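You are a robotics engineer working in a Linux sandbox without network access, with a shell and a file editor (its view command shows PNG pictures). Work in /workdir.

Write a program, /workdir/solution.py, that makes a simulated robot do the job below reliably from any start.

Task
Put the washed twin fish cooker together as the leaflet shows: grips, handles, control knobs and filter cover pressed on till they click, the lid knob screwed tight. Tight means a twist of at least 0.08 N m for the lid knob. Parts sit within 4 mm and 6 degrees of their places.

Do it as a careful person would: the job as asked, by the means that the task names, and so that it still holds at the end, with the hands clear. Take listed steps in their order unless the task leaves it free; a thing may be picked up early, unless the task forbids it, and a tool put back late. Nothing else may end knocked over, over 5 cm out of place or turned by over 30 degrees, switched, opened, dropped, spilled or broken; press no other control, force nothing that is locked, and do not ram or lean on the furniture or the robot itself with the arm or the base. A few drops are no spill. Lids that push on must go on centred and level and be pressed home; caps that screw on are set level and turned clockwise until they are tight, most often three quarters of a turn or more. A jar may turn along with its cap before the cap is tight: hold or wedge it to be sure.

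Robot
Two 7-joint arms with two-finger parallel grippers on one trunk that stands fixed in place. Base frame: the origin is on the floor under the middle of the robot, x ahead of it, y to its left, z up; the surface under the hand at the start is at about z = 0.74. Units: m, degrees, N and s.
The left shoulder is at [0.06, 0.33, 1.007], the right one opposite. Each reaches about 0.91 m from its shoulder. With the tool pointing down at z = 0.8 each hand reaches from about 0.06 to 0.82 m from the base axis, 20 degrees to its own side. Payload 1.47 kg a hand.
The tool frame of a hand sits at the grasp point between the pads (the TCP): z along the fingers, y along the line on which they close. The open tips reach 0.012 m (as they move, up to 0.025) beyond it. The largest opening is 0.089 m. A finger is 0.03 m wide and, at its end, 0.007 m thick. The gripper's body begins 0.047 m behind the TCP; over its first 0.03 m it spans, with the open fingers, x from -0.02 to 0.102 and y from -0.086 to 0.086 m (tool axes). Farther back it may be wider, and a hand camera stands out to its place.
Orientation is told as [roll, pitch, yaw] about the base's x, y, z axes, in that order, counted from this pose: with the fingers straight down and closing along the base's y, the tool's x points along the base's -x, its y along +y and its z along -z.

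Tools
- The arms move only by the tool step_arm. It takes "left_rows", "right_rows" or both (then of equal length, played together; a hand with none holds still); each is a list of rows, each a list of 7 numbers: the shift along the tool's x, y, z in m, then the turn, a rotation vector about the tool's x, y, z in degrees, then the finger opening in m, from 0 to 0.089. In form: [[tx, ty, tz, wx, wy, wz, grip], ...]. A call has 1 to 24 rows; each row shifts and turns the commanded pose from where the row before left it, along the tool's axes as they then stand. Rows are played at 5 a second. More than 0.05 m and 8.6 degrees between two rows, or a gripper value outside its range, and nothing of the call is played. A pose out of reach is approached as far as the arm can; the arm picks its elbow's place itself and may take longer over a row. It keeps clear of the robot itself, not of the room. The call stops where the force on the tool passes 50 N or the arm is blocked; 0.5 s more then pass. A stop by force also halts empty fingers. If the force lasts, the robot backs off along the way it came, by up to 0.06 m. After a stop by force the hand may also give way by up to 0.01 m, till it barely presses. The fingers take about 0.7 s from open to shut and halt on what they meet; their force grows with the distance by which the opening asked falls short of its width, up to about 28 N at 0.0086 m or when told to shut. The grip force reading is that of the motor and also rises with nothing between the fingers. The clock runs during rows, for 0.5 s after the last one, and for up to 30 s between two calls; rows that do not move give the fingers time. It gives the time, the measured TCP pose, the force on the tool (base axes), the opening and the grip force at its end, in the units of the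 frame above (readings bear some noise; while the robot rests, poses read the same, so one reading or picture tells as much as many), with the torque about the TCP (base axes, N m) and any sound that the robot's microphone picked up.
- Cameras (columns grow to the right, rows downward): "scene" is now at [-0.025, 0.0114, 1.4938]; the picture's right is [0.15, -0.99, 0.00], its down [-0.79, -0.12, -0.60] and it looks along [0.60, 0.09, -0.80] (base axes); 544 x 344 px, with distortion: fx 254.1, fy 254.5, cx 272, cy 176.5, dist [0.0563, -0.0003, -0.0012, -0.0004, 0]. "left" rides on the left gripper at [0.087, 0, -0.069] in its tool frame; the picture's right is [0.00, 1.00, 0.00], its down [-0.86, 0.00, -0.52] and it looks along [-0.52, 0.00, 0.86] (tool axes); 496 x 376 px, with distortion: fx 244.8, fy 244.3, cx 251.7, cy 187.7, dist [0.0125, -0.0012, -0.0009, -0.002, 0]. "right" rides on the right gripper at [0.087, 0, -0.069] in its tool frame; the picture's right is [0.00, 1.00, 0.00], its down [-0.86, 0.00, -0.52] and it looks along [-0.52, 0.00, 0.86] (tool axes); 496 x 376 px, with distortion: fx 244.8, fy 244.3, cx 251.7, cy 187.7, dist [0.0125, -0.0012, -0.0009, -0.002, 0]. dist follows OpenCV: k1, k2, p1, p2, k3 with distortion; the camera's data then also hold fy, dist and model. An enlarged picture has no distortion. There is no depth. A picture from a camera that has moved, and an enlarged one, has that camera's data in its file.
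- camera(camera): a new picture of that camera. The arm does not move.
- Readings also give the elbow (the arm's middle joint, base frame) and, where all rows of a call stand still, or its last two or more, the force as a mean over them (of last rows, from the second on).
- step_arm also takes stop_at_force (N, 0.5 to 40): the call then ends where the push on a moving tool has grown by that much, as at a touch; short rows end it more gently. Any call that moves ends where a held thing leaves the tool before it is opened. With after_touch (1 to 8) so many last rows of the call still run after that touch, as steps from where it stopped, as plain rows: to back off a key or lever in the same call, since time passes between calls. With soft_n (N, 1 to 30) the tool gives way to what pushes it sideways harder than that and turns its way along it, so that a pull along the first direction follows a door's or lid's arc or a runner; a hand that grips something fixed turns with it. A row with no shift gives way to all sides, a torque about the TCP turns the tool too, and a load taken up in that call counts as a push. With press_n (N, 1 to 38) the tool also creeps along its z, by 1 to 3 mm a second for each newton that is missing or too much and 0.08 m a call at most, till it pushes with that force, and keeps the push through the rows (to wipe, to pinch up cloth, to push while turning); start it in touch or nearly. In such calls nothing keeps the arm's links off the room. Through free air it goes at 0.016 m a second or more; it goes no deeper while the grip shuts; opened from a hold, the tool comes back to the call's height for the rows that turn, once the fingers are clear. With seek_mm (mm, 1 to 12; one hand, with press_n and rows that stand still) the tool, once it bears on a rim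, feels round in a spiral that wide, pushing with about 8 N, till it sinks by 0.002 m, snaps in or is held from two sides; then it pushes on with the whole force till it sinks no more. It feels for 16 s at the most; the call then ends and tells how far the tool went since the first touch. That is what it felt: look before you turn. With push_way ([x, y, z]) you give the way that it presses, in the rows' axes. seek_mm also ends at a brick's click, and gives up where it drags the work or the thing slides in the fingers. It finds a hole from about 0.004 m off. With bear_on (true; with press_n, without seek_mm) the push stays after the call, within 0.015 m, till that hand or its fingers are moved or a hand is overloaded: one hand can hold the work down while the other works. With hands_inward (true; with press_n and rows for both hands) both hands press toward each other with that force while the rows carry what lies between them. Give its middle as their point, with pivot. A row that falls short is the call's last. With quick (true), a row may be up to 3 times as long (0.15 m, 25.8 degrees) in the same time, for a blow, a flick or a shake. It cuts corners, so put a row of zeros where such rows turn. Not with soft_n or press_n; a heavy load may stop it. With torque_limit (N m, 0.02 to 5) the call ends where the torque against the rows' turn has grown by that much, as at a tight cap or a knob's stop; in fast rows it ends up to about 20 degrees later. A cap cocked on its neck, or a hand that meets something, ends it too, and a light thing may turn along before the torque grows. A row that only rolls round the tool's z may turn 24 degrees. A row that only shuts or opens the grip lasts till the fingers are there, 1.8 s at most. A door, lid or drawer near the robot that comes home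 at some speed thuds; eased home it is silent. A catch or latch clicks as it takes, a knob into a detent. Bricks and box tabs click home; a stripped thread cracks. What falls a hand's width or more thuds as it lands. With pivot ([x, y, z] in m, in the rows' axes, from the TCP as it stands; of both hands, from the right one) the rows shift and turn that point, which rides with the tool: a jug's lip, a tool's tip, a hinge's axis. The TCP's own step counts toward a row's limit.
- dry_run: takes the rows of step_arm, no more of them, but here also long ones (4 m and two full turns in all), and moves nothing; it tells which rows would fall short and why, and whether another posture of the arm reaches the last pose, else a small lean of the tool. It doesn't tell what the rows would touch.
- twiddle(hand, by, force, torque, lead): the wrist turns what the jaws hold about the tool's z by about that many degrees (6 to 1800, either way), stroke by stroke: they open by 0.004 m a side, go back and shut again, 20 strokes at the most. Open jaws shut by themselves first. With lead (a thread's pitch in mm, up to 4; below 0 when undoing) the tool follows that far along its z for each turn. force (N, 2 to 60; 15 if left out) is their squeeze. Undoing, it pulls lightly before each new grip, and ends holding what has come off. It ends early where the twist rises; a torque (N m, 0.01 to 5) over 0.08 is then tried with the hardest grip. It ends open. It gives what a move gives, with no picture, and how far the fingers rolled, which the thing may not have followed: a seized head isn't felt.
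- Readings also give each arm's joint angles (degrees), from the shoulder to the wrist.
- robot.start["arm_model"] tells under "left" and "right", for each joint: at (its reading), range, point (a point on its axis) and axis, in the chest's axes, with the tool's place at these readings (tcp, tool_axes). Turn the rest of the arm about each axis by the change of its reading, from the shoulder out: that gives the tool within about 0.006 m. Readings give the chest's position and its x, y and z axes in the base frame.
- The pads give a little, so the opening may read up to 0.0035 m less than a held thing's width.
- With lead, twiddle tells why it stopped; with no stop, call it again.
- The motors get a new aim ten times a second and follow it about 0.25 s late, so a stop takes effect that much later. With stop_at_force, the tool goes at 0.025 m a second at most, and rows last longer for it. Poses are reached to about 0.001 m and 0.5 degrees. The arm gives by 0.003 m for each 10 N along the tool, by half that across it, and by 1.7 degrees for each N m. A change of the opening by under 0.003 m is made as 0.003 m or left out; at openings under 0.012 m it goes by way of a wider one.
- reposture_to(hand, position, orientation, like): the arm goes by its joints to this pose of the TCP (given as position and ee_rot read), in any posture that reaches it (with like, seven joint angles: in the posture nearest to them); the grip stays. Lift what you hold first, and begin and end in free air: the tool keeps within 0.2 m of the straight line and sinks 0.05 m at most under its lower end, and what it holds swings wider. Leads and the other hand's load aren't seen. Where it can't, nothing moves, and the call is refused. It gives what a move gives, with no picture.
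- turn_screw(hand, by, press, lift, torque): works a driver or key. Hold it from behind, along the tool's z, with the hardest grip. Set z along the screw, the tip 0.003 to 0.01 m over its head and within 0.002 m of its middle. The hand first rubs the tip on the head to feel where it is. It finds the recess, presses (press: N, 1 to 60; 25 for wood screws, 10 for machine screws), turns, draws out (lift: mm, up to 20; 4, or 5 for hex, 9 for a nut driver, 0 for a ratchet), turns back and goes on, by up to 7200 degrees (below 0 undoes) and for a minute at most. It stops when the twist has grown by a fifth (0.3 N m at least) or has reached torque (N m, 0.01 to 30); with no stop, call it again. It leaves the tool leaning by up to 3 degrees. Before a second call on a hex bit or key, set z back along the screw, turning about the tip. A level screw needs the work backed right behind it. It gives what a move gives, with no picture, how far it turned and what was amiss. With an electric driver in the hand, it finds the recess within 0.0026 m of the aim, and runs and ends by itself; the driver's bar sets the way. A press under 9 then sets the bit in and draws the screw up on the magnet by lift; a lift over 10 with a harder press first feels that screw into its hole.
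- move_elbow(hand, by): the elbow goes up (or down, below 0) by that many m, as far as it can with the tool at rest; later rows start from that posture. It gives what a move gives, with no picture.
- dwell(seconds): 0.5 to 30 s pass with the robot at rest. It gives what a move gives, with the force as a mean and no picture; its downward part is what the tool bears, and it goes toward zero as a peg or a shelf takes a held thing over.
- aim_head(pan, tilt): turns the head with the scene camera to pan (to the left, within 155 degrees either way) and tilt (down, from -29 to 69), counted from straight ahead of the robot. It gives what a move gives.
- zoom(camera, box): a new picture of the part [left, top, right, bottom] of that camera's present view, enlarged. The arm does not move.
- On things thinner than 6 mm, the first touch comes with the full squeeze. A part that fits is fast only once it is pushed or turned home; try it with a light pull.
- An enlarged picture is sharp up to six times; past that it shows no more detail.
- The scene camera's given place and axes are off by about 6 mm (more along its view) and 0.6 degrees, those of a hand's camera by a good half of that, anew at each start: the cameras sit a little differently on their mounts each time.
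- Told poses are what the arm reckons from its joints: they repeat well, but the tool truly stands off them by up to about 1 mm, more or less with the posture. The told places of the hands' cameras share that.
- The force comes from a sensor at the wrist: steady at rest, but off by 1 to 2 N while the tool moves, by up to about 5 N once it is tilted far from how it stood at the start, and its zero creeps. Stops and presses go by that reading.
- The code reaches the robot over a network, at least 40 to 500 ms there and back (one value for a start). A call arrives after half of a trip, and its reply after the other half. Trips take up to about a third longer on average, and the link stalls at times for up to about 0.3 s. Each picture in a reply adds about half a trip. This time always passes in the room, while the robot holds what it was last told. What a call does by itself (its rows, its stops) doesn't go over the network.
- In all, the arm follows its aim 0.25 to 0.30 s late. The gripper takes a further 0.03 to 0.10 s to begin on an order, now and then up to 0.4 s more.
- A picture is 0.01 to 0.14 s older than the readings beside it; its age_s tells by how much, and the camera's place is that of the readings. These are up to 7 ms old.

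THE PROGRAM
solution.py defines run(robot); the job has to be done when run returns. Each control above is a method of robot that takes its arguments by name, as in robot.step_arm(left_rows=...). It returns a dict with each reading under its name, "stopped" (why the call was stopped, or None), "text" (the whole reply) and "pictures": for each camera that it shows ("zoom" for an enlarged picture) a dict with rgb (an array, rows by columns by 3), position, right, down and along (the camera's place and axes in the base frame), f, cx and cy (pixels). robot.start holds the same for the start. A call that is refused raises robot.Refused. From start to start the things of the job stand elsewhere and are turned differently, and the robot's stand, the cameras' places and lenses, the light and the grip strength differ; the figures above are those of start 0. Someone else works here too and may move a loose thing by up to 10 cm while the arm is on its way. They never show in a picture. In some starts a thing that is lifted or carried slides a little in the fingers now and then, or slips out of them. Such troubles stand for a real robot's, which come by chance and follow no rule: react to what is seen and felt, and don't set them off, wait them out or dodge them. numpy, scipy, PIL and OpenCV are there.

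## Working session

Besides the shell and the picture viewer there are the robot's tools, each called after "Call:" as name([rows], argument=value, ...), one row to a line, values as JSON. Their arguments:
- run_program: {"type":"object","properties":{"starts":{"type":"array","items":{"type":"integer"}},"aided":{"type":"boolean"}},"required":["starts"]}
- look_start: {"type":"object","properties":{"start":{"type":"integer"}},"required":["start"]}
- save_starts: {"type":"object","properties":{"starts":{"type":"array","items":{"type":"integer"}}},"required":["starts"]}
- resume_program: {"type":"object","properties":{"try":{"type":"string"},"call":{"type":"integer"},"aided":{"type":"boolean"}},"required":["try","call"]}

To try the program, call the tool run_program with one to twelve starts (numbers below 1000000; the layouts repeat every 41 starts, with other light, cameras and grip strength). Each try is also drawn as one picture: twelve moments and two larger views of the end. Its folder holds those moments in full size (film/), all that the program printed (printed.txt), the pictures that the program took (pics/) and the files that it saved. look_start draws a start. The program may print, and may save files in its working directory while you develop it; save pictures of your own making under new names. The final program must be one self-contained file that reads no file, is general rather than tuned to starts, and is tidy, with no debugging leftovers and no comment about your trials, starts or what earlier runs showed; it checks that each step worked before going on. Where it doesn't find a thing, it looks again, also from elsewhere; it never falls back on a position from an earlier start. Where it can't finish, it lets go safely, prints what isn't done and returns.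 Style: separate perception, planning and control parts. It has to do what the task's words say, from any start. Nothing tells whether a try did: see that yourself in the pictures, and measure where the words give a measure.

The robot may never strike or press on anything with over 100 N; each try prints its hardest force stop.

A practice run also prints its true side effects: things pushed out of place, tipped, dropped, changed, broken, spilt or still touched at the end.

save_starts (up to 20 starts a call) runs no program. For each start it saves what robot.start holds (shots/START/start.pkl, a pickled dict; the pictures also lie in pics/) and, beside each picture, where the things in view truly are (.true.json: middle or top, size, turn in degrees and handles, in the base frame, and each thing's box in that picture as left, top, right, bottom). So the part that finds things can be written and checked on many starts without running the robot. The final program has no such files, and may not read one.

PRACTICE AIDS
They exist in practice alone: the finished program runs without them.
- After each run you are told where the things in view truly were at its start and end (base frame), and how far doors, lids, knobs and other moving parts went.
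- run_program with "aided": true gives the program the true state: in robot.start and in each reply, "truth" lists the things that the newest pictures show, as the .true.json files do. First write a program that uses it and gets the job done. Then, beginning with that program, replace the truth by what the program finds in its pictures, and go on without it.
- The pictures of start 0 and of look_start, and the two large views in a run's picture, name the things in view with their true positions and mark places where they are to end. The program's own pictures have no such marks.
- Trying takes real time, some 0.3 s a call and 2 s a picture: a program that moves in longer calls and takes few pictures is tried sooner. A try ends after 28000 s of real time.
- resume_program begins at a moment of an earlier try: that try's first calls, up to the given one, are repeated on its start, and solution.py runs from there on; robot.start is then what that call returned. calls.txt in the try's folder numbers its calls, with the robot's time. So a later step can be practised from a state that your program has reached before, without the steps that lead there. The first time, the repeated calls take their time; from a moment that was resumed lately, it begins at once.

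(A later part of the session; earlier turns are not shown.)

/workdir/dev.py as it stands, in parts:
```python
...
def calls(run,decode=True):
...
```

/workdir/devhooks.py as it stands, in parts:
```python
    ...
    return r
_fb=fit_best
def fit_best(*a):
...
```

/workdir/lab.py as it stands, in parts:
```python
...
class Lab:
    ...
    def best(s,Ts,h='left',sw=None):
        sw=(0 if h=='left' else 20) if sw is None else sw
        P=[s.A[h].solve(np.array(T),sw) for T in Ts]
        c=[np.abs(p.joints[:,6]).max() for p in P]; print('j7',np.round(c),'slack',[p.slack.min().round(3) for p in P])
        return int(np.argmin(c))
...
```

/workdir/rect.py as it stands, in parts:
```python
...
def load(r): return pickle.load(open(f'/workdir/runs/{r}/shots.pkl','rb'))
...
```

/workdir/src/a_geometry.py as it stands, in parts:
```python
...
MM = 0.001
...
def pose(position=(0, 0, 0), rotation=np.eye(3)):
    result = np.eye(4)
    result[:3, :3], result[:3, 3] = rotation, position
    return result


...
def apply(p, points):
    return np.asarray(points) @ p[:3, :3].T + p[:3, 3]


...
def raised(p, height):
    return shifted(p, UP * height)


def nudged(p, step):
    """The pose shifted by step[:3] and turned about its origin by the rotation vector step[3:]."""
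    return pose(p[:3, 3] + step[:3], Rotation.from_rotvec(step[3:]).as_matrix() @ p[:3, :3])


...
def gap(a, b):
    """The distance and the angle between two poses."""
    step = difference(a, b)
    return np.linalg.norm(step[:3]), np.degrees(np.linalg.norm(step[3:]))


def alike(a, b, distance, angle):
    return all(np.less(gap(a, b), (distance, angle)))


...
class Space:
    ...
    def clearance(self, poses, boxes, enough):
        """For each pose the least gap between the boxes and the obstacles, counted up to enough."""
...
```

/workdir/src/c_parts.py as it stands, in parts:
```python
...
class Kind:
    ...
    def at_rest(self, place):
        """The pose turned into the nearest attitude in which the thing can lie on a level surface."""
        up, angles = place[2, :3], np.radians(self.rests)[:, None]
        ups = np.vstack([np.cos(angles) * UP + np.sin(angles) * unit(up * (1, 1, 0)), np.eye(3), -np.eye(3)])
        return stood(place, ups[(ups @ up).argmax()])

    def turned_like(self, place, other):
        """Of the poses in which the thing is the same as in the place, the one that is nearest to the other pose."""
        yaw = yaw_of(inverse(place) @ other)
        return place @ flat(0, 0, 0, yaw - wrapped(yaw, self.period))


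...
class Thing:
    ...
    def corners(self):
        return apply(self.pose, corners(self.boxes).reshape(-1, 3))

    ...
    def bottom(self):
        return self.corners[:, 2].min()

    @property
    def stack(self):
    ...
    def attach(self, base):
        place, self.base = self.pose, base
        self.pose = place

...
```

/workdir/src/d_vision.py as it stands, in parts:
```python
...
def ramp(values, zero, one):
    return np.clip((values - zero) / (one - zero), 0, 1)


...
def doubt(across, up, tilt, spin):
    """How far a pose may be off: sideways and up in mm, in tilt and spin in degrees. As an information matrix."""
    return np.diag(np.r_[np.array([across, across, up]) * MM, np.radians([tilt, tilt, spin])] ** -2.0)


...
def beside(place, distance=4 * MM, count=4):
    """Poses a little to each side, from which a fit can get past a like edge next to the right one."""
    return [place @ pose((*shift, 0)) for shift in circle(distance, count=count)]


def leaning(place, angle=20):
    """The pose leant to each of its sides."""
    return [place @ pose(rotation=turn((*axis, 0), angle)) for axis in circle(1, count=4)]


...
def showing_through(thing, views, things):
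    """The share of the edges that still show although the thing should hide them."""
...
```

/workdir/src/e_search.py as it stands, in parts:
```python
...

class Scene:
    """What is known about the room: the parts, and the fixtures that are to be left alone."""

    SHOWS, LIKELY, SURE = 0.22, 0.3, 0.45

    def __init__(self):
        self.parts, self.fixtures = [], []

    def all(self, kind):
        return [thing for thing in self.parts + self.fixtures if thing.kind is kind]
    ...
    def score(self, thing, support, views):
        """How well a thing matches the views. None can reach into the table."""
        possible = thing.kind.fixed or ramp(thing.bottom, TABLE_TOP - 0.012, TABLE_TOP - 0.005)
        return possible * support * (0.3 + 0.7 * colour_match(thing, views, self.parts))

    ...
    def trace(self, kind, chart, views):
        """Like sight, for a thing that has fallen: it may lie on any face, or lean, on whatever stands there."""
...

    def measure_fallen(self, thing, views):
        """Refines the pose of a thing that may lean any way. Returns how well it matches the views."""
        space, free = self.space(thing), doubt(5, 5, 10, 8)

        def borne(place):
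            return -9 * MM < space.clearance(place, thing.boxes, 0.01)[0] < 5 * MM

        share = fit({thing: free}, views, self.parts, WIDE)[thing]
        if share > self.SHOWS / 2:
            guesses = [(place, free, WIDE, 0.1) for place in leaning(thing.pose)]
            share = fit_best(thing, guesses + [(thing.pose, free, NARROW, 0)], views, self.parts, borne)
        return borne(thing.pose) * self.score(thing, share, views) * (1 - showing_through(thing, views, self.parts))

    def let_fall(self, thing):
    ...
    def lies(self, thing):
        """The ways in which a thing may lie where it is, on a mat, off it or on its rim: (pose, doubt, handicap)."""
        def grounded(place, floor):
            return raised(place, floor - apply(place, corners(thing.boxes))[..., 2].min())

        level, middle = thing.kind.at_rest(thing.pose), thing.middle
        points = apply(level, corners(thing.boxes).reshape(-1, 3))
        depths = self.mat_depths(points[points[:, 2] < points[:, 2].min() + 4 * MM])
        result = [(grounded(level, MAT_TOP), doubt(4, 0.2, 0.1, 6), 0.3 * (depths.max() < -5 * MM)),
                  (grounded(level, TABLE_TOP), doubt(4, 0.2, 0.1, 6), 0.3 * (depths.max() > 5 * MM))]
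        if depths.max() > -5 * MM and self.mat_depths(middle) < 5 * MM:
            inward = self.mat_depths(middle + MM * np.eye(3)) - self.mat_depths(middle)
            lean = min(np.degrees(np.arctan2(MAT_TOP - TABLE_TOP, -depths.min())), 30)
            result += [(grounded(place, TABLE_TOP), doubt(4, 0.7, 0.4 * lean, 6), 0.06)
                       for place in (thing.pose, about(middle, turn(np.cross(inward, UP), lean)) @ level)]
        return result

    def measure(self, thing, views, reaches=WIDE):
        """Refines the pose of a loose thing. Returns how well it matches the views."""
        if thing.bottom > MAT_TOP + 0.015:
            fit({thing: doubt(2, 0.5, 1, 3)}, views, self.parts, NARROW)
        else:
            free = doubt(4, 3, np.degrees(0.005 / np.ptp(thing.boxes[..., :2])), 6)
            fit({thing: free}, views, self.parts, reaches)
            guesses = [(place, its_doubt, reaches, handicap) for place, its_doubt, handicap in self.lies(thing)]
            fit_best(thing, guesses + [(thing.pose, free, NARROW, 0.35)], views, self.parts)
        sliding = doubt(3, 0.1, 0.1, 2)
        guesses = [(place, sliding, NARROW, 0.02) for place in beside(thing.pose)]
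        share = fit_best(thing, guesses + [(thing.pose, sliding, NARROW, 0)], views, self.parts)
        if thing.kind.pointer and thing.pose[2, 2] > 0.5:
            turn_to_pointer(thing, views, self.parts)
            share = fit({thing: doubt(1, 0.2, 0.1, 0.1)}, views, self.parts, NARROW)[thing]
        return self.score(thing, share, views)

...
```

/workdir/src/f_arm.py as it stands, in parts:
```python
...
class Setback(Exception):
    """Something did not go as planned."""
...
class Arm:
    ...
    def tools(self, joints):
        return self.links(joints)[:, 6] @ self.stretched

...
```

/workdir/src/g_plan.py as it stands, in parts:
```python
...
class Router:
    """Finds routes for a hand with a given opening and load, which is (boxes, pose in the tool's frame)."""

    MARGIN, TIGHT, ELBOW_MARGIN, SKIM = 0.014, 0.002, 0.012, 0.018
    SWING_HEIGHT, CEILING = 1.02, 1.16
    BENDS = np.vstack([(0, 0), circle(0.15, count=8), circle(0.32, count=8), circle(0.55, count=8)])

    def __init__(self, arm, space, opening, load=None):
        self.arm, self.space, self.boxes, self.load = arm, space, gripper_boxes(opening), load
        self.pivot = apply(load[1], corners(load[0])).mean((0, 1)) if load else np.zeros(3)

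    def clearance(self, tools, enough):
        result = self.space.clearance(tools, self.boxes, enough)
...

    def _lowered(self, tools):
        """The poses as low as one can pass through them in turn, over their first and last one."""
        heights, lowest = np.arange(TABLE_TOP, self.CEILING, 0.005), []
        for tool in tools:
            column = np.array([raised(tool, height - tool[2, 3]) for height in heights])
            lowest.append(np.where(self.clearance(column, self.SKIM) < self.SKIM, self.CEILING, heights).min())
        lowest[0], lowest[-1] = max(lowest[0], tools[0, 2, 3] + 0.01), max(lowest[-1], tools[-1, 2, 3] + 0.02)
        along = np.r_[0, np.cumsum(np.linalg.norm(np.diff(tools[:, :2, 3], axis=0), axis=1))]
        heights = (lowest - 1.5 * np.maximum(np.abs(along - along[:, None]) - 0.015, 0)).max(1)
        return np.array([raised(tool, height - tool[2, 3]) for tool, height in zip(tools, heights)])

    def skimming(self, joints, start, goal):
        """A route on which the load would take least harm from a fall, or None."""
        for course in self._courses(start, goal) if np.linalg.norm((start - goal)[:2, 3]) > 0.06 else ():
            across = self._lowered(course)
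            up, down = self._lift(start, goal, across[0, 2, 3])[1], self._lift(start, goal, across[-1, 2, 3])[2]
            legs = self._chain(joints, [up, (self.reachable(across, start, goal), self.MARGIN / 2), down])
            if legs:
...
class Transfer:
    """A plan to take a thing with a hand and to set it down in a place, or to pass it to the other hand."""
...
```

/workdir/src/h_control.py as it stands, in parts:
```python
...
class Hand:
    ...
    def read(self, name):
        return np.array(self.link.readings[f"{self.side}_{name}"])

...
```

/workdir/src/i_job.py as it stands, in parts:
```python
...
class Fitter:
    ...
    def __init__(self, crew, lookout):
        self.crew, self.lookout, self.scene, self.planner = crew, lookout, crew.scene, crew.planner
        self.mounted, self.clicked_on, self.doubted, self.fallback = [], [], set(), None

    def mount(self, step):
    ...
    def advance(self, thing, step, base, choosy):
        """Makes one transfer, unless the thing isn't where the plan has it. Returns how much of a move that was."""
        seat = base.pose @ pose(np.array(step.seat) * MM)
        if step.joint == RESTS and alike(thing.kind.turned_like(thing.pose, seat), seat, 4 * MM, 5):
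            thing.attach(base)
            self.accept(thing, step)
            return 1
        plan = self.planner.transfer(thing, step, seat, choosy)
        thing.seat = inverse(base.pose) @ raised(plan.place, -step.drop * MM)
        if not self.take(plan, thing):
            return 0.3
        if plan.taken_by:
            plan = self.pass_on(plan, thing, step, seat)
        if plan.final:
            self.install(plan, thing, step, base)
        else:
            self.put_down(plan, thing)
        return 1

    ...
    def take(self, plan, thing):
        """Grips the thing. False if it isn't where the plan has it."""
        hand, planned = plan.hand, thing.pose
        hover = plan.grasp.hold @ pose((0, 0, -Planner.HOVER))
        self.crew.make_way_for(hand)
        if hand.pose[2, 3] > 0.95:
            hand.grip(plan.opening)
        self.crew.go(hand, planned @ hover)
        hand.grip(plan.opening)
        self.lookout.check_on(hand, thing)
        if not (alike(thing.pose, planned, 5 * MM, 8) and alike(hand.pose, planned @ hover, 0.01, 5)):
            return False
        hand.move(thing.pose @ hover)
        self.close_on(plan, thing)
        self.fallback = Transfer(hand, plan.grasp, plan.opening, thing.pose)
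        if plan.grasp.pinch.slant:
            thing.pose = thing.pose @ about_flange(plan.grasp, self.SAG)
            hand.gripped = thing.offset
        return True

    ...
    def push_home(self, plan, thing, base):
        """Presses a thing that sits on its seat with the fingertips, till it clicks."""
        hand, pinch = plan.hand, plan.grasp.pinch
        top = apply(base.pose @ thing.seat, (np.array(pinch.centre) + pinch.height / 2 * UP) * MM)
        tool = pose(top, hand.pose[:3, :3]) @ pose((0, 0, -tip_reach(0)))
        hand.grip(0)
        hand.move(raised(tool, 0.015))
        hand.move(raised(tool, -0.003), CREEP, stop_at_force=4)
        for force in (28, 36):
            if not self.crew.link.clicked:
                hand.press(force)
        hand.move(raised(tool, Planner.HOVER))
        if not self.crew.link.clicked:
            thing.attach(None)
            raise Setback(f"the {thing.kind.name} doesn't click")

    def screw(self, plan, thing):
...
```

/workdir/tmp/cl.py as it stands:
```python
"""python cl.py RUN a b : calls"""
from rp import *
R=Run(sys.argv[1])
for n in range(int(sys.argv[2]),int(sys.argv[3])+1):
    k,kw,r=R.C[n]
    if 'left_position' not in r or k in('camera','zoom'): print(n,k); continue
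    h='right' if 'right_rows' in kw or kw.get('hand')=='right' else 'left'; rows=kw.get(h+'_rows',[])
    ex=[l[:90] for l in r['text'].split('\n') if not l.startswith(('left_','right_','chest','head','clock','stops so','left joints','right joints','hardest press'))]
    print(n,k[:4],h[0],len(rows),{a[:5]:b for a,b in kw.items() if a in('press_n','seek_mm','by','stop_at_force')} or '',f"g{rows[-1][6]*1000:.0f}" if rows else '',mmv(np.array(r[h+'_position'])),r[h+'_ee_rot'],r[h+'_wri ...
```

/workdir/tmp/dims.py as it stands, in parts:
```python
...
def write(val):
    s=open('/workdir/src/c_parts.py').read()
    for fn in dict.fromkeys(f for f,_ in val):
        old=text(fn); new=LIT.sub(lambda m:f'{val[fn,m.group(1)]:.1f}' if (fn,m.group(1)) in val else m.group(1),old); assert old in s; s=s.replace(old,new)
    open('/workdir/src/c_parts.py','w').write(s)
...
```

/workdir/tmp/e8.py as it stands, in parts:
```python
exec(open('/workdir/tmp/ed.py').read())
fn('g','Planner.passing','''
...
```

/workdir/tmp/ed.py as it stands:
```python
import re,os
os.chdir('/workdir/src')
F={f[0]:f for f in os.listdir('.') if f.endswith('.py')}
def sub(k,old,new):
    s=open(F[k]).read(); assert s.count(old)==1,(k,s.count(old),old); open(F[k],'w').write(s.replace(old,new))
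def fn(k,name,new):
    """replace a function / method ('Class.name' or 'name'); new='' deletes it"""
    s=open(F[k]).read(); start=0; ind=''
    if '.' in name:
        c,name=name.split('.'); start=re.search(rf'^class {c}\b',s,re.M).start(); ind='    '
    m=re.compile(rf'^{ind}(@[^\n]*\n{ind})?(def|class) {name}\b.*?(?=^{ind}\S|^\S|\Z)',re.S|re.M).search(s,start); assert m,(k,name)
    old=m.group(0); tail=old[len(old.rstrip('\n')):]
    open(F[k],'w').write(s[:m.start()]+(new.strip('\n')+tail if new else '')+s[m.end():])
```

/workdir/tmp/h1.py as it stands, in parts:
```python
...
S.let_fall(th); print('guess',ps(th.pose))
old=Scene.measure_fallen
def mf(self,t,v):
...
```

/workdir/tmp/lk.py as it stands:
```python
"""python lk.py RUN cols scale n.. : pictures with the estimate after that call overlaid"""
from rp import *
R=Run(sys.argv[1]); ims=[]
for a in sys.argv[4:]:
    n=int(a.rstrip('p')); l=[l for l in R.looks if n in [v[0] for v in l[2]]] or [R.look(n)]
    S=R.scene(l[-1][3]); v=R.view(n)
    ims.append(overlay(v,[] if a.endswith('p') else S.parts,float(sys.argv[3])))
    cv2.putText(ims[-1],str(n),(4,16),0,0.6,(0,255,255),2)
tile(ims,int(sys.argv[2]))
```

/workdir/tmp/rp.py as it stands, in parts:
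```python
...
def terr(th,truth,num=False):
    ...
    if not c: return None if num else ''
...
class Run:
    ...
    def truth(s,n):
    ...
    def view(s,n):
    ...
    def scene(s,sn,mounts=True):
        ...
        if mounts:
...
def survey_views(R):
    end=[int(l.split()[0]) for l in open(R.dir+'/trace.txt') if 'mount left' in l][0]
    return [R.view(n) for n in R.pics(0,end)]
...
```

```bash
cd /workdir/tmp && cat > e1.py <<'EOF'
exec(open('/workdir/tmp/ed.py').read())
fn('d','fit_best','''
def fit_best(thing, guesses, views, things, credit=lambda place: 1):
    """Fits a thing from each guess (pose, doubt, reaches, handicap) and keeps the best. Returns its share found."""
    results = []
    for thing.pose, its_doubt, reaches, handicap in guesses:
        share = fit({thing: its_doubt}, views, things, reaches)[thing]
        results.append((share * (1 - handicap) * credit(thing.pose), share, thing.pose))
    _, share, thing.pose = max(results, key=lambda result: result[0])
    return share
''')
fn('e','Scene.measure_fallen','''
    def measure_fallen(self, thing, views):
        """Refines the pose of a thing that may lean any way. Returns how well it matches the views."""
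        space, free = self.space(thing), doubt(5, 5, 10, 8)
        share = fit({thing: free}, views, self.parts, WIDE)[thing]
        if share > self.SHOWS / 2:
            level = thing.kind.at_rest(thing.pose)
            guesses = [(place, doubt(3, 4, 0.1, 4), WIDE, 0) for place in (level, *beside(level, 3 * MM))]
            guesses += [(place, free, WIDE, 0.1) for place in leaning(thing.pose)] + [(thing.pose, free, NARROW, 0)]
            share = fit_best(thing, guesses, views, self.parts, functools.partial(stability, space, thing))
        borne = stability(space, thing, thing.pose) > 0
        return borne * self.score(thing, share, views) * (1 - showing_through(thing, views, self.parts))
''')
sub('e','''class Scene:
''','''def stability(space, thing, place):
    """1 if a thing can lie in that place, less if it leans with nothing to prop it, 0 if it floats or is sunk."""
    level = thing.kind.at_rest(place)
    level = thing.grounded(level, thing.lowest(place))
    room, room_if_level = space.clearance([place, level], thing.boxes, 0.01)
    propped = gap(place, level)[1] < 2 or room_if_level < room - MM
    return (-9 * MM < room < 5 * MM) * (1 if propped else 0.55)


class Scene:
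''')
sub('e','''        def grounded(place, floor):
            return raised(place, floor - apply(place, corners(thing.boxes))[..., 2].min())

        level, middle =''','''        level, middle =''')
s=open(F['e']).read(); s=s.replace('(grounded(','(thing.grounded('); open(F['e'],'w').write(s)
sub('e','''            fit_best(thing, guesses + [(thing.pose, free, NARROW, 0.35)], views, self.parts)
''','''            guesses.append((thing.pose, free, NARROW, 0.35))
            fit_best(thing, guesses, views, self.parts, lambda place: max(stability(self.space(thing), thing, place), 0.5))
''')
sub('c','''        return self.corners[:, 2].min()

''','''        return self.lowest(self.pose)

    def lowest(self, place):
        return apply(place, corners(self.boxes))[..., 2].min()

    def grounded(self, place, floor):
        return raised(place, floor - self.lowest(place))

''')
sub('i','''        if step.joint == RESTS and alike(thing.kind.turned_like(thing.pose, seat), seat, 4 * MM, 5):
''','''        leeway = 0 if thing in self.unseated else 12 * MM
        place = raised(thing.kind.turned_like(thing.pose, seat), -np.clip(thing.pose[2, 3] - seat[2, 3], 0, leeway))
        if step.joint == RESTS and alike(place, seat, 4 * MM, 5):
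''')
sub('i','''            thing.attach(None)
            raise Setback(f"the {thing.kind.name} doesn't sit in its seat")''','''            thing.attach(None)
            self.unseated.add(thing)
            raise Setback(f"the {thing.kind.name} doesn't sit in its seat")''')
sub('i','''        self.fallback = Transfer(hand, plan.grasp, plan.opening, thing.pose)
''','''        self.fallback = Transfer(hand, plan.grasp, plan.opening, thing.pose)
        self.unseated.discard(thing)
''')
sub('i','''        self.mounted, self.clicked_on, self.doubted, self.fallback = [], [], set(), None
''','''        self.mounted, self.clicked_on, self.fallback = [], [], None
        self.doubted, self.unseated = set(), set()
''')
EOF
python e1.py; cd /workdir; grep -n "fit_best" devhooks.py; sed -n '/^class Space/,$p' src/a_geometry.py; cd tmp; python tr.py 031_start52 270 300 | cut -c1-200; python cl.py 031_start52 278 287
```

```text
64:_fb=fit_best
65:def fit_best(*a):
class Space:
    """Obstacles, given as (boxes, pose). A box is its lowest and its highest corner."""

    def __init__(self, bodies):
        self.centres = np.vstack([apply(place, boxes.mean(1)) for boxes, place in bodies])
        self.halves = np.vstack([(boxes[:, 1] - boxes[:, 0]) / 2 for boxes, _ in bodies])
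        self.axes = np.vstack([np.tile(place[:3, :3], (len(boxes), 1, 1)) for boxes, place in bodies])
        self.extents = (np.abs(self.axes) @ self.halves[..., None])[..., 0]

    def clearance(self, poses, boxes, enough):
        """For each pose the least gap between the boxes and the obstacles, counted up to enough."""
        poses = np.reshape(poses, (-1, 4, 4))
        turned, halves = poses[:, :3, :3].transpose(0, 2, 1), (boxes[:, 1] - boxes[:, 0]) / 2
        centres, extents = boxes.mean(1) @ turned + poses[:, None, :3, 3], halves @ np.abs(turned) + enough
        near = np.flatnonzero(((self.centres + self.extents > (centres - extents).min((0, 1)))
                               & (self.centres - self.extents < (centres + extents).max((0, 1)))).all(1))
        apart = np.abs(centres[:, :, None] - self.centres[near]) - extents[:, :, None] - self.extents[near]
        which, box, other = np.nonzero((apart < 0).all(-1))
        mine, theirs, other = turned[which], self.axes[near[other]].transpose(0, 2, 1), near[other]
        ways = np.concatenate([mine, theirs, np.cross(mine[:, :, None], theirs[:, None]).reshape(-1, 9, 3)], 1)
        gaps = (np.abs(ways @ (centres[which, box] - self.centres[other])[..., None])
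                - np.abs(ways @ mine.transpose(0, 2, 1)) @ halves[box, :, None]
                - np.abs(ways @ self.axes[other]) @ self.halves[other, :, None])[..., 0]
        lengths = np.linalg.norm(ways, axis=2)
        result = np.full(len(poses), enough)
        np.minimum.at(result, which, np.where(lengths > 1e-3, gaps / np.maximum(lengths, 1e-3), -1).max(1))
        return result

    def distance(self, points):
        """How far points are from the nearest obstacle."""
        local = np.einsum("...bi,bij->...bj", points[..., None, :] - self.centres, self.axes)
        outside = np.abs(local) - self.halves
        return (np.linalg.norm(np.maximum(outside, 0), axis=-1) + np.minimum(outside.max(-1), 0)).min(-1)

    def tops(self, points, margin, below):
        """The height of what stands within the margin of points that are seen from above. What hangs higher is left out."""
        result = np.zeros(np.shape(points)[:-1])
        for i in np.flatnonzero(self.centres[:, 2] - self.extents[:, 2] < below):
            local, level = (points[..., :2] - self.centres[i, :2]) @ self.axes[i, :2], np.linalg.norm(self.axes[i, :2], axis=0)
            over = (np.abs(local) < self.halves[i] + margin * level).all(-1)
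            result[over] = np.maximum(result[over], self.centres[i, 2] + self.extents[i, 2])
        return result
271  gauge housing .57 (-.1 -.3 0)[0 0 -.3]ERR(0 -1 1)y0t0/0
271  gauge pot .89 (.1 .2 0)[0 0 .3]ERR(0 0 0)y0t0/0 due (-.4 -1.1 0)[0 0 .3]
271  gauge heater .55 (.2 .1 0)[0 0 -.2]ERR(1 1 0)y-1t0/0 due (-.6 .2 0)[0 0 -.3]
271  gauge white knob .69 (.1 -.5 0)[0 0 2.1]ERR(0 -1 0)y0t0/0 due (-.1 .4 0)[0 0 1.7]
271 STEP 7 guard real 693s
271  plan left FINAL hold (0 3 53)y-90t150 tilt 30 open 26/4 to (536 291 786)y18t0 .8s
278  measure guard .83 (507 -348 748)y16t0 (-.4 .1 .3)[0 .1 .1] ERR(0 0 0)y0t0/0
282  gripped 4.0 25.7 [.3, -.3, .1]
282  skim len .69/.64 1.0s
286  load .11 (0 0 0)[0 0 0] ERR(1 12 25)y4t0/20
290  > (535.0 294.8 956.5) F [.3, -.8, 1.0] w 4.7 ["TOUCH]
290 SETBACK the guard met something on its way in
290  skim len .69/.64 1.3s
294  > (505.9 -345.7 830.1) F [.3, -1.1, .6] w 4.0 ["TOUCH]
294 SETBACK the guard met something on its way down
295  > (506.2 -346.0 830.1) F [0, -.3, .8] w 4.0 ["TOUCH]
278 zoom
279 step l 2  g26 (500.3 -324.3 840.6) [0.3, 29.9, 106.7] [0.2, -0.4, -0.1] w 26.0 0.1
280 step l 2  g26 (499.7 -323.4 839.7) [-0.3, 29.9, 106.4] [0.3, -0.8, 0.0] w 26.0 0.1
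281 step l 8 {'stop_': 6} g26 (505.4 -345.0 800.9) [0.3, 30.0, 106.2] [0.5, 0.0, 0.2] w 26.0 0.0
282 step l 1  g0 (505.4 -344.9 800.8) [0.3, 30.0, 106.2] [0.3, -0.3, 0.1] w 4.0 25.7
283 step l 2  g0 (505.9 -345.3 821.9) [0.2, 30.1, 106.1] [-0.2, 0.4, 0.7] w 4.0 11.9
284 step l 19  g0 (417.6 -34.5 910.6) [0.1, 29.9, 107.2] [0.6, -0.4, -1.5] w 4.0 26.1
285 step l 19  g0 (535.8 293.2 956.9) [0.8, 30.0, 107.8] [0.3, -2.3, 3.2] w 4.7 26.2
286 camera
287 step l 2  g0 (535.0 294.3 956.5) [0.3, 30.0, 107.9] [2.7, -1.9, 4.5] w 4.7 26.3
```

```bash
cd /workdir/tmp && cat > q6.py <<'EOF'
from rp import *
import re
for d in sorted(glob.glob('/workdir/runs/03[01]_*')):
    name=d.split('/')[-1]; C=dev.calls(name,False); last={}; out=[]; held=None
    plans=[(int(l.split()[0]),l) for l in open(d+'/trace.txt') if ' STEP ' in l]
    for n,(k,kw,r) in enumerate(C):
        t=r.get('truth') or []; t=t.get('things',[]) if isinstance(t,dict) else t
        names=[x['name'] for x in t]
        for x in t:
            c=np.array(x['centre']); nm=x['name']
            prev=last.get(nm,[])
            if prev and min(np.linalg.norm(c-p[0]) for p in prev)>0.02:
                p=min(prev,key=lambda p:np.linalg.norm(c-p[0]))
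                if np.linalg.norm(c-p[0])<0.115 and abs(c[2]-p[0][2])<0.012 and c[2]<0.83 and nm not in('small fry basket','basket handle','side grip') or (nm in('small fry basket','basket handle','side grip') and len(prev)==2 and np.linalg.norm(c-p[0])<0.115 and abs(c[2]-p[0][2])<0.012 and c[2]<0.8):
                    st=[l.split()[3] for m,l in plans if m<=n]
                    out.append(f"{nm.split()[-1]}@{p[1]}-{n}(step {st[-1] if st else '-'}) {np.linalg.norm(c-p[0])/MM:.0f}")
            prev=[p for p in prev if np.linalg.norm(c-p[0])>0.02]
            cnt=2 if nm in('small fry basket','basket handle','side grip') else 1
            if len(prev)>=cnt: prev.remove(min(prev,key=lambda p:np.linalg.norm(c-p[0])))
            last[nm]=prev+[(c,n)]
    print(name[:3],name[-2:],'; '.join(out)[:260])
EOF
python q6.py
```

```text
Traceback (most recent call last):
  File "/workdir/tmp/q6.py", line 19, in <module>
    if len(prev)>=cnt: prev.remove(min(prev,key=lambda p:np.linalg.norm(c-p[0])))
                       ~~~~~~~~~~~^^^^^^^^^^^^^^^^^^^^^^^^^^^^^^^^^^^^^^^^^^^^^^^
ValueError: The truth value of an array with more than one element is ambiguous. Use a.any() or a.all()
```

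```bash
cd /workdir/tmp && python lk.py 031_start52 2 1.2 286 286p
```

```text
(no output)
```

View /workdir/tmp/m.png

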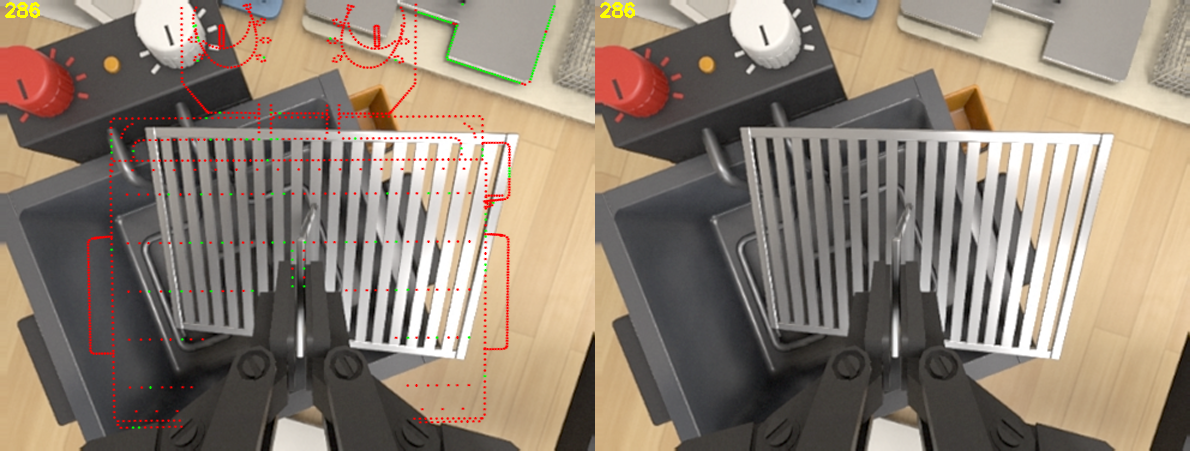

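```bash
cd /workdir/tmp && cat > e1.py <<'EOF'
exec(open('/workdir/tmp/ed.py').read())
fn('g','Router._lowered','''
    def _lowered(self, tools):
        """The poses as low as one can pass through them in turn, over their first and last one.

        A long load may sag in the fingers, so it gets headroom over tall things.
        """
        heights, lowest = np.arange(TABLE_TOP, self.CEILING, 0.005), []
        for tool in tools:
            column = np.array([raised(tool, height - tool[2, 3]) for height in heights])
            lowest.append(np.where(self.clearance(column, self.SKIM) < self.SKIM, self.CEILING, heights).min())
            hang = tool[2, 3] - apply(tool @ self.load[1], corners(self.load[0]))[..., 2].min()
            lowest[-1] += self.HEADROOM * (np.ptp(self.load[0]) > 0.1) * ramp(lowest[-1] - hang - TABLE_TOP, 0.04, 0.11)
        lowest[0], lowest[-1] = max(lowest[0], tools[0, 2, 3] + 0.01), max(lowest[-1], tools[-1, 2, 3] + 0.02)
        along = np.r_[0, np.cumsum(np.linalg.norm(np.diff(tools[:, :2, 3], axis=0), axis=1))]
        heights = (lowest - 1.5 * np.maximum(np.abs(along - along[:, None]) - 0.015, 0)).max(1)
        return np.array([raised(tool, height - tool[2, 3]) for tool, height in zip(tools, heights)])
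''')
sub('g','''    MARGIN, TIGHT, ELBOW_MARGIN, SKIM = 0.014, 0.002, 0.012, 0.018
''','''    MARGIN, TIGHT, ELBOW_MARGIN, SKIM, HEADROOM = 0.014, 0.002, 0.012, 0.018, 0.03
''')
EOF
python e1.py; cd /workdir/tmp; python plantest.py 031_start52; cat st2.py | head -40; cat h1.py
```

```text
52 l ls+l l l l l l l l l l l l rs+l rs+l+DETOUR rs+l+DETOUR rs+l
import re,glob,sys,numpy as np,collections
N=collections.Counter(); L=collections.defaultdict(list)
for d in sorted(sum([glob.glob(f'/workdir/runs/{r}_start*') for r in sys.argv[1:]],[])):
    step=''; prev=''; touched=False; first=True
    for l in open(d+'/trace.txt'):
        if ' STEP ' in l: step=' '.join(l.split()[3:5]); touched=False; first=True
        if 'landed' in l:
            if first: L[step].append('True' in l)
            first=False; touched=True
        m=re.search(r'^\s*(\d+).*gauge ([a-z ]+) ([\d.]+) \((.*?)\)\[(.*?)\] ?(?:ERR\((.*?)\)y(\S+?)t)?',l)
        if m and m[6]:
            near=' load ' in prev; s=np.array(m[4].split(),float)[:2]; e=np.array(m[6].split(),float)[:2]; N[near]+=1
            if near and np.linalg.norm(s)>1.8 and np.linalg.norm(e)<30:
                print(d[-11:],m[1],step,'|',m[2],m[3],s,e,'touched' if touched else '','RIGHT' if np.linalg.norm(e)<np.linalg.norm(e-s) else 'WRONG')
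        prev=l
print(N); print({k:f'{sum(v)}/{len(v)}' for k,v in L.items()})
"""hunt offline: RUN first last kindname : uses pictures in that call range"""
from rp import *
R=Run(sys.argv[1]); a,b=map(int,sys.argv[2:4]); name=sys.argv[4]
sn=R.look(a)[3]; S=R.scene(sn); views=[R.view(n) for n in R.pics(a,b)]
print([(v.n,v.side[0],v.whole,mmv(v.eye,0)) for v in views])
th=[t for t in S.parts if t.kind.name==name and t.base is None][0]
if len(sys.argv)>5: th.pose=flat(*[float(x)*MM for x in sys.argv[5:8]],yaw_of(th.pose))
S.let_fall(th); print('guess',ps(th.pose))
old=Scene.measure_fallen
def mf(self,t,v):
    p=t.pose; s=old(self,t,v); print(f'   {s:.2f}',ps(p),'->',ps(t.pose),f'thru {showing_through(t,v,self.parts):.2f} col {colour_match(t,v,self.parts):.2f}'); return s
Scene.measure_fallen=mf
t=time.time(); s=S.refind(th,views,0.16,True); truth=sum([R.truth(v.n) for v in views],[])
print(f'{s:.2f}',ps(th.pose),terr(th,truth),f'{time.time()-t:.0f}s')
tile([crop(v,S.parts,th,300) for v in best_views(th,views,4)],4)
import plantest as PT
H,S2,P=PT.setup(R,sn); P.scene=S
step=[s for s in STEPS if s.part is th.kind][0]; base=S.all(step.base)[0]
for h in H: print(h.side,[(round(c,1),round(180-tilt_of(th.pose@g.hold)),g.pinch.centre,g.pinch.yaw,round(o*1000)) for c,g,o in P.picks(h,th,grasps_of(th.kind))[:4]])
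try: p=P.transfer(th,step,base.pose@pose(np.array(step.seat)*MM),True); print(p.hand.side,p.final,ps(p.place))
except Setback as e: print(e)
```

View /workdir/tmp/m.png

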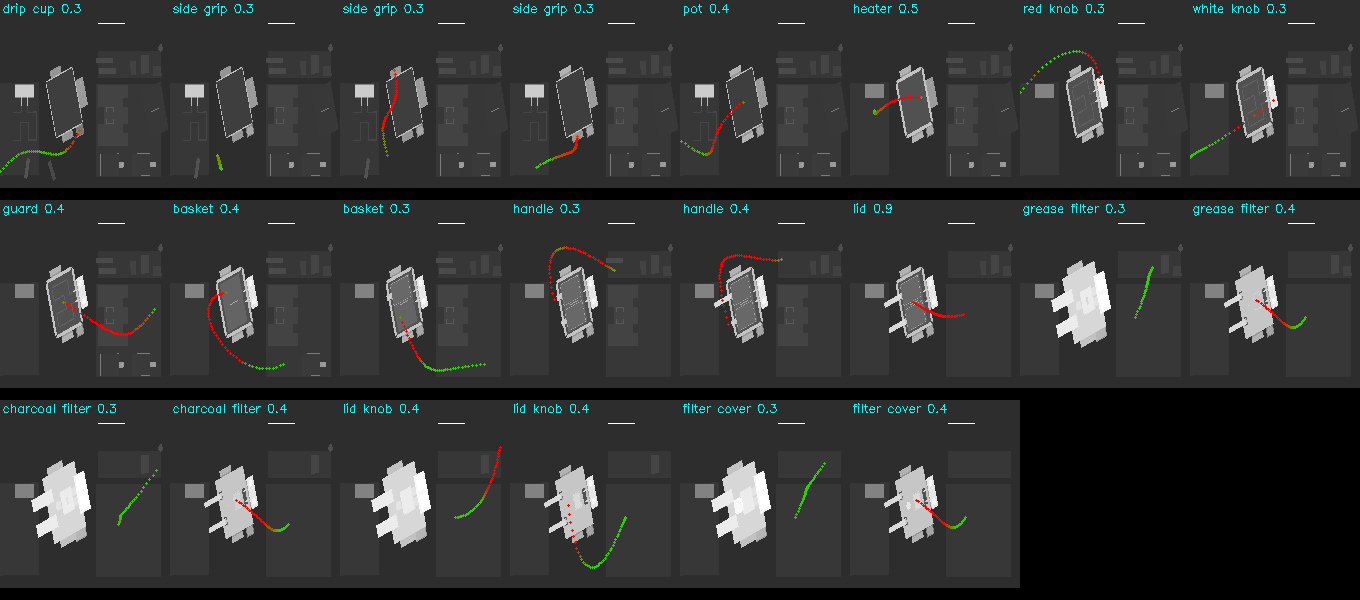

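```bash
cd /workdir && cat devhooks.py
```

```text
import sys,time,pickle,traceback; sys.path.insert(0,'/workdir')
import dev
KINDS={k.name:k for k in PARTS+[TABLE,WIDE_MAT,NARROW_MAT,LEAFLET,WALL,UNSEEN,STAND]}
TN={'housing':'fish cooker housing','pot':'enamel oil pot','heater':'heater unit','guard':'element guard','basket':'small fry basket','lid':'fish cooker lid','red knob':'red heat knob','white knob':'white timer knob','handle':'basket handle'}
class D: rec=None; crew=None; fitter=None; log=None; looks=None; truth=[]; t0=time.time()
def T(*a):
    D.log.write(f"{D.rec._n-1:4d} {D.crew.link.readings.get('clock',0) if D.crew else 0:5.0f} "+' '.join(str(x) for x in a)+'\n'); D.log.flush()
def mmv(v,d=1): return '('+' '.join(f'{x/MM:.{d}f}' for x in v)+')'
def ps(p): return f"{mmv(p[:3,3],0)}y{yaw_of(p):.0f}t{tilt_of(p):.0f}"
def dv(a,b,frame=None):
    d=difference(a,b); R=np.eye(3) if frame is None else frame[:3,:3].T
    return mmv(R@d[:3])+'['+' '.join(f'{x:.1f}' for x in np.degrees(R@d[3:]))+']'
def terr(th):
    c=[t for t in D.truth if t['name']==TN.get(th.kind.name,th.kind.name)]
    if not c: return ''
    b=th.boxes; m=apply(th.pose,(b[:,0].min(0)+b[:,1].max(0))/2)
    t=min(c,key=lambda t:np.linalg.norm(m-t['centre']))
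    return f"ERR{mmv(m-t['centre'],0)}y{wrapped(yaw_of(th.pose)-t['yaw'],max(th.kind.period,1)):.0f}t{tilt_of(th.pose):.0f}/{t['tilt']}"
def snap():
    c=D.crew; al=c.scene.parts+c.scene.fixtures
    return dict(things=[(t.kind.name,t.pose,al.index(t.base) if isinstance(t.base,Thing) else None,t.seat) for t in al],n=len(c.scene.parts),
        mounts=[h.camera.pose for h in (c.left,c.right)],told=D.told,open=[h.opening for h in (c.left,c.right)],mounted=[al.index(t) for t in D.fitter.mounted] if D.fitter else [],clicked=[al.index(t) for t in D.fitter.clicked_on] if D.fitter else [])
def keep(tag,views): pickle.dump((tag,D.rec._n-1,[(getattr(v,'n',0),getattr(v,'side','scene'),getattr(v,'width',0)) for v in views],snap()),D.looks); D.looks.flush()
def hook(cls,name):
    def deco(f):
        old=getattr(cls,name); setattr(cls,name,lambda self,*a,**k:f(old,self,*a,**k))
    return deco
@hook(Link,'picture')
def _(old,self,*a):
    p=old(self,*a); t=D.rec.last.get('truth') or []; D.truth=t.get('things',[]) if isinstance(t,dict) else t; return p
@hook(Link,'call')
def _(old,self,tool,**k):
    if len(D.setbacks)>int(OPTS.get('cap',9)) or time.time()-D.t0>int(OPTS.get('secs',3000)): raise KeyError('dev cap')
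    r=old(self,tool,**k)
    ex=[l[:150] for l in r['text'].split('\n') if not l.startswith(('left_','right_','chest','head','clock','stops so','left joints','right joints','hardest press'))]
    h=D.crew.right if 'right_rows' in k or k.get('hand')=='right' else D.crew.left
    o={a:b for a,b in k.items() if a in('press_n','seek_mm','by')}
    if ex or o: T('   >',tool,o or '',mmv(h.pose[:3,3]),'F',h.read('wrist_force').tolist(),'w',round(h.width/MM,1),ex)
    return r
@hook(Hand,'look')
def _(old,self,*a):
    v=old(self,*a); v.n=D.rec._n-1; v.side=self.side; v.width=self.width; return v
@hook(Scene,'measure')
def _(old,self,thing,views,*a):
    b=thing.pose; s=old(self,thing,views,*a); T('  measure',thing.kind.name,f'{s:.2f}',ps(thing.pose),dv(thing.pose,b),terr(thing)); keep('measure '+thing.kind.name,views); return s
@hook(Scene,'sight')
def _(old,self,kind,*a,**k):
    t=time.time(); r=old(self,kind,*a,**k); T('  sight',kind.name,f'{r[1]:.2f}',r[0] and ps(r[0].pose),f'{time.time()-t:.1f}s'); return r
@hook(Scene,'refind')
def _(old,self,thing,views,radius,fallen=False):
    t=time.time()
    if fallen: keep(f'prehunt {radius} '+thing.kind.name,views)
    r=old(self,thing,views,radius,fallen)
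    if fallen: T('  HUNT',radius,thing.kind.name,f'{r:.2f}',ps(thing.pose),terr(thing),f'{time.time()-t:.0f}s'); keep('hunt '+thing.kind.name,views)
    return r
@hook(Scene,'sits')
def _(old,self,t,*a):
    b=t.pose; r=old(self,t,*a); T('  sits',r,f'{D.share:.2f}',dv(t.pose,b)); return r
@hook(Router,'skimming')
def _(old,self,j,a,b):
    t=time.time(); r=old(self,j,a,b)
    if np.linalg.norm((a-b)[:2,3])>0.06: T('  skim',r and f"len {np.linalg.norm(np.diff(r[1].tools[:,:2,3],axis=0),axis=1).sum():.2f}/{np.linalg.norm((a-b)[:2,3]):.2f}",f'{time.time()-t:.1f}s')
    return r
_fb=fit_best
def fit_best(*a):
    D.share=_fb(*a); return D.share
@hook(Fitter,'shift')
def _(old,self,part,thing,*a):
    T(' SHIFT',part.kind.name,'by',thing.kind.name,dv(thing.pose,thing.due)); return old(self,part,thing,*a)
@hook(Scene,'survey_table')
def _(old,self,views):
    old(self,views); T(' table',f'{D.share:.2f}',ps(self.all(TABLE)[0].pose))
@hook(Scene,'gauge')
def _(old,self,t,views,*a):
    b=t.pose; s=old(self,t,views,*a); par=t.base if isinstance(t.base,Thing) else self.all(HOUSING)[0]
    T('  near' if a else '  gauge',f"{t.kind.name} {D.share:.2f} {dv(t.pose,b)}{terr(t)}",*(['due',dv(t.pose,t.due,par.pose)] if t.seat is not None else [])); keep('gauge '+t.kind.name,views); return s
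@hook(Scene,'gauge_load')
def _(old,self,hand,views):
    t=hand.load; b=t.pose; r=old(self,hand,views); T('  load',f'{r:.2f}',dv(t.pose,b,hand.pose),terr(t)); keep('load '+t.kind.name,views); return r
@hook(Planner,'transfer')
def _(old,self,thing,*a):
    t=time.time(); p=old(self,thing,*a); u=thing.pose@p.grasp.hold
    T(' plan',p.hand.side,'FINAL' if p.final else 'pass' if p.taken_by else 'stage','hold',ps(p.grasp.hold),'tilt',round(180-tilt_of(u)),f'open {p.opening/MM:.0f}/{p.grasp.width/MM:.0f}','to',ps(p.place),f'{time.time()-t:.1f}s'); return p
@hook(Fitter,'lower')
def _(old,self,hand,thing,step,base,*a):
    r=old(self,hand,thing,step,base,*a); T('  landed',r,dv(thing.pose,base.pose@thing.seat,base.pose)); return r
@hook(Hand,'hold')
def _(old,self,thing):
    old(self,thing)
    if thing: T('  gripped',f'{self.width/MM:.1f}',self.read('finger_force'),self.read('wrist_force').tolist())
@hook(Lookout,'calibrate')
def _(old,self,views):
    old(self,views)
    for h,t in zip(self.crew.planner.hands,D.told): T(' mount',h.side,dv(h.camera.pose,t))
@hook(Fitter,'mount')
def _(old,self,step):
    k=len(self.mounted); D.fitter=self
    if k>=int(OPTS.get('upto',99)): raise KeyError('dev stop')
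    T('STEP',k,step.part.name,f'real {time.time()-D.t0:.0f}s'); pickle.dump(snap(),open(f'state_{k}.pkl','wb')); old(self,step)
def _init(self,*a):
    Exception.__init__(self,*a); T('SETBACK',str(a[0])[:200]); D.setbacks.append(f'{len(D.fitter.mounted) if D.fitter else -1}:{str(a[0])[:50]}')
Setback.__init__=_init
@hook(Crew,'__init__')
def _(old,self,robot):
    if 'resume' in OPTS:
        now=robot.start; robot.start=dev.calls(OPTS.get('origin',OPTS['resume']))[0][2]
    old(self,robot); D.crew=self; D.told=[h.camera.pose for h in (self.left,self.right)]
    if 'resume' in OPTS:
        s=pickle.load(open(dev.folder(OPTS['resume'])+f"/state_{OPTS['step']}.pkl",'rb')); D.state=s
        self.link.readings=now if 'left_position' in now else robot.dwell(seconds=0.5)
        al=[Thing(KINDS[n],p) for n,p,b,st in s['things']]
        for t,(n,p,b,st) in zip(al,s['things']): t.seat=st; t.attach(None if b is None else al[b])
        self.scene.parts,self.scene.fixtures=al[:s['n']],al[s['n']:]; D.mounted=[al[i] for i in s['mounted']]; D.clicked=[al[i] for i in s['clicked']]
        for h,m,o in zip((self.left,self.right),s['mounts'],s['open']): h.camera.pose=m; h.opening=o
if 'resume' in OPTS:
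    Lookout.survey=lambda self:None
    @hook(Fitter,'__init__')
    def _(old,self,*a): old(self,*a); self.mounted=D.mounted; self.clicked_on=D.clicked
    @hook(Fitter,'mount')
    def _(old,self,step):
        if [s is step for s in STEPS].index(True)>=int(OPTS['step']): old(self,step)
_run=run
def run(robot):
    D.rec=dev.Recorder(robot); D.log=open('trace.txt','w'); D.looks=open('looks.pkl','wb'); D.setbacks=[]; D.t0=time.time(); D.crew=D.fitter=None
    try: _run(D.rec)
    except Exception: T(traceback.format_exc()); print(traceback.format_exc()[-100:])
    T('END',f'real {time.time()-D.t0:.0f}s'); print(f'real {time.time()-D.t0:.0f}s',D.setbacks[:8])
    pickle.dump(snap(),open('state_end.pkl','wb'))
```

```bash
cd /workdir/tmp && cat > m1.py <<'EOF'
"""measure regression on hover looks"""
from rp import *
rng=np.random.default_rng(0)
for run in sys.argv[1:]:
    R=Run(run); end=[int(l.split()[0]) for l in open(R.dir+'/trace.txt') if 'mount left' in l][0]; E=[]; t0=time.time(); last=0
    for i,(tag,n,vs,sn) in enumerate(R.looks):
        if not tag.startswith('measure') or n<=end or len(vs)!=2: continue
        first=n!=last; last=n
        S=R.scene(sn); V=[R.view(v[0]) for v in vs]; truth=sum([R.truth(v.n) for v in V],[])
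        c=[t for t in S.parts if t.kind.name==tag[8:] and t.base is None]
        if not c: continue
        th=min(c,key=lambda t:np.linalg.norm(t.middle-V[0].carrier[:3,3])); e0=terr(th,truth,True); old=th.pose
        if e0 is None or np.abs(e0[:3]).max()>15: continue
        prev=R.looks[i-1][3]['things'][S.parts.index(th)][1]
        th.pose=prev if alike(prev,old,0.012,15) else nudged(old,np.r_[rng.normal(0,0.002,2),0,0,0,rng.normal(0,0.03)])
        s=S.measure(th,V); e1=terr(th,truth,True); E.append(1)
        if np.abs(e1-e0).max()>1.2 or np.abs(e1[[0,1,2,4]]).max()>2.6: print(run[-2:],n,tag[8:],f'{s:.2f}',e0.round(1),e1.round(1))
    print(run[-2:],len(E),f'{(time.time()-t0)/len(E):.1f}s each',flush=True)
EOF
ls -d ../runs/031_* | xargs -n1 basename | OMP_NUM_THREADS=1 OPENBLAS_NUM_THREADS=1 xargs -P 2 -n 6 python m1.py
```

```text
52 440 basket 0.21 [ 4.  -3.5 -0.1 -9.   0. ] [ 4.  -3.5 -0.1 -9.   0. ]
52 440 basket 0.25 [ 0.1  0.8 -0.1 -0.5  0.1] [ 7.  -0.5 -0.1 -8.   0. ]
52 827 filter cover 0.20 [ 0.4 -0.7 -0.1 -0.1  0. ] [-1.6  1.4 -0.  -9.5  0. ]
52 24 0.3s each
44 284 red knob 0.57 [ -0.3  -2.4   0.4  -7.  180. ] [ -0.3  -2.4   0.4  -7.  180. ]
44 27 0.3s each
53 21 0.3s each
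46 280 red knob 0.35 [   0.4    0.3   -1.1 -176.     6. ] [   0.4    0.3   -1.1 -176.     6. ]
46 280 red knob 0.34 [  5.    2.1   7.1 -49.2 -46.5] [  -4.8   -2.6   -6.4 -117.1  -84. ]
46 283 red knob 0.19 [  6.7   2.    7.9  -4.4 -45.4] [  -2.1    0.3   -6.5 -172.7  -84. ]
46 286 red knob 0.19 [  6.9   2.7   8.5 -11.6 -43.6] [  2.    1.8  -6.5  -0.4 -84. ]
46 332 red knob 0.36 [ 1.000e-01  3.000e-01 -1.100e+00 -1.657e+02  6.000e+00] [ 1.000e-01  3.000e-01 -1.100e+00 -1.657e+02  6.000e+00]
46 351 red knob 0.38 [  -0.8   -0.3   -1.2 -164.3    0.8] [ 1.000e-01 -1.000e+00  2.800e+00 -1.657e+02  6.000e+00]
46 34 0.3s each
55 23 0.3s each
56 24 0.3s each
48 675 lid knob 0.47 [  1.5   2.1   1.7   0.4 -12.6] [ 1.7  1.   0.3 -0.2 -1. ]
48 837 lid knob 0.46 [ 2.   1.3  0.2 -0.   2. ] [ 1.7  0.5  0.2  0.3 -2. ]
48 1041 lid knob 0.44 [ 0.4  2.7  3.5 -0.3 -2. ] [ 1.1  0.2  0.3 -0.4 -2. ]
48 45 0.2s each
59 847 charcoal filter 0.52 [0.7 0.9 8.1 1.1 3. ] [0.7 0.9 8.1 1.1 3. ]
59 910 charcoal filter 0.50 [-2.5  5.5 10.4  0.8  5. ] [-2.5  5.5 10.4  0.8  5. ]
59 913 charcoal filter 0.46 [-2.4  6.1 10.8  1.1  4.6] [-2.4  6.1 10.8  1.1  4.6]
59 1032 charcoal filter 0.49 [2.9 1.5 8.  2.  3. ] [2.9 1.5 8.  2.  3. ]
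59 31 0.2s each
49 476 grease filter 0.63 [-0.6  1.8 -2.3  0.   9.3] [-0.6 -1.8  0.2 -0.2  0. ]
49 520 grease filter 0.67 [-0.7  1.9 -2.3  0.2  9.6] [-0.6 -1.8  0.2 -0.1  0. ]
49 565 grease filter 0.70 [-0.5  1.9 -2.4  0.2  9.7] [-0.5 -2.2  0.2 -0.2  0. ]
49 609 grease filter 0.64 [-0.7  2.  -2.7  0.3  9.7] [-0.7 -2.2  0.2 -0.1  0. ]
49 654 grease filter 0.76 [-0.5  2.2 -2.4  0.5  9.5] [-0.5 -1.9  0.2 -0.   0. ]
49 699 grease filter 0.70 [-0.6  2.1 -2.6  0.3  9.4] [-0.6 -1.7  0.2 -0.   0. ]
49 744 grease filter 0.69 [-0.3  1.9 -2.4  0.4  9.6] [-0.3 -2.   0.2 -0.1  0. ]
49 25 0.2s each
60 25 0.3s each
50 26 0.2s each
51 97 side grip 0.81 [0.3 0.7 1.8 0.7 4.7] [0.3 0.7 1.8 0.7 4.7]
51 300 white knob 0.63 [0.  1.6 1.1 0.4 4. ] [0.  1.6 1.1 0.4 4. ]
51 788 filter cover 0.71 [ 0.3  0.9 -0.1  0.3  0. ] [-7.2  5.2 -0.1  0.3  0. ]
51 28 0.2s each
```

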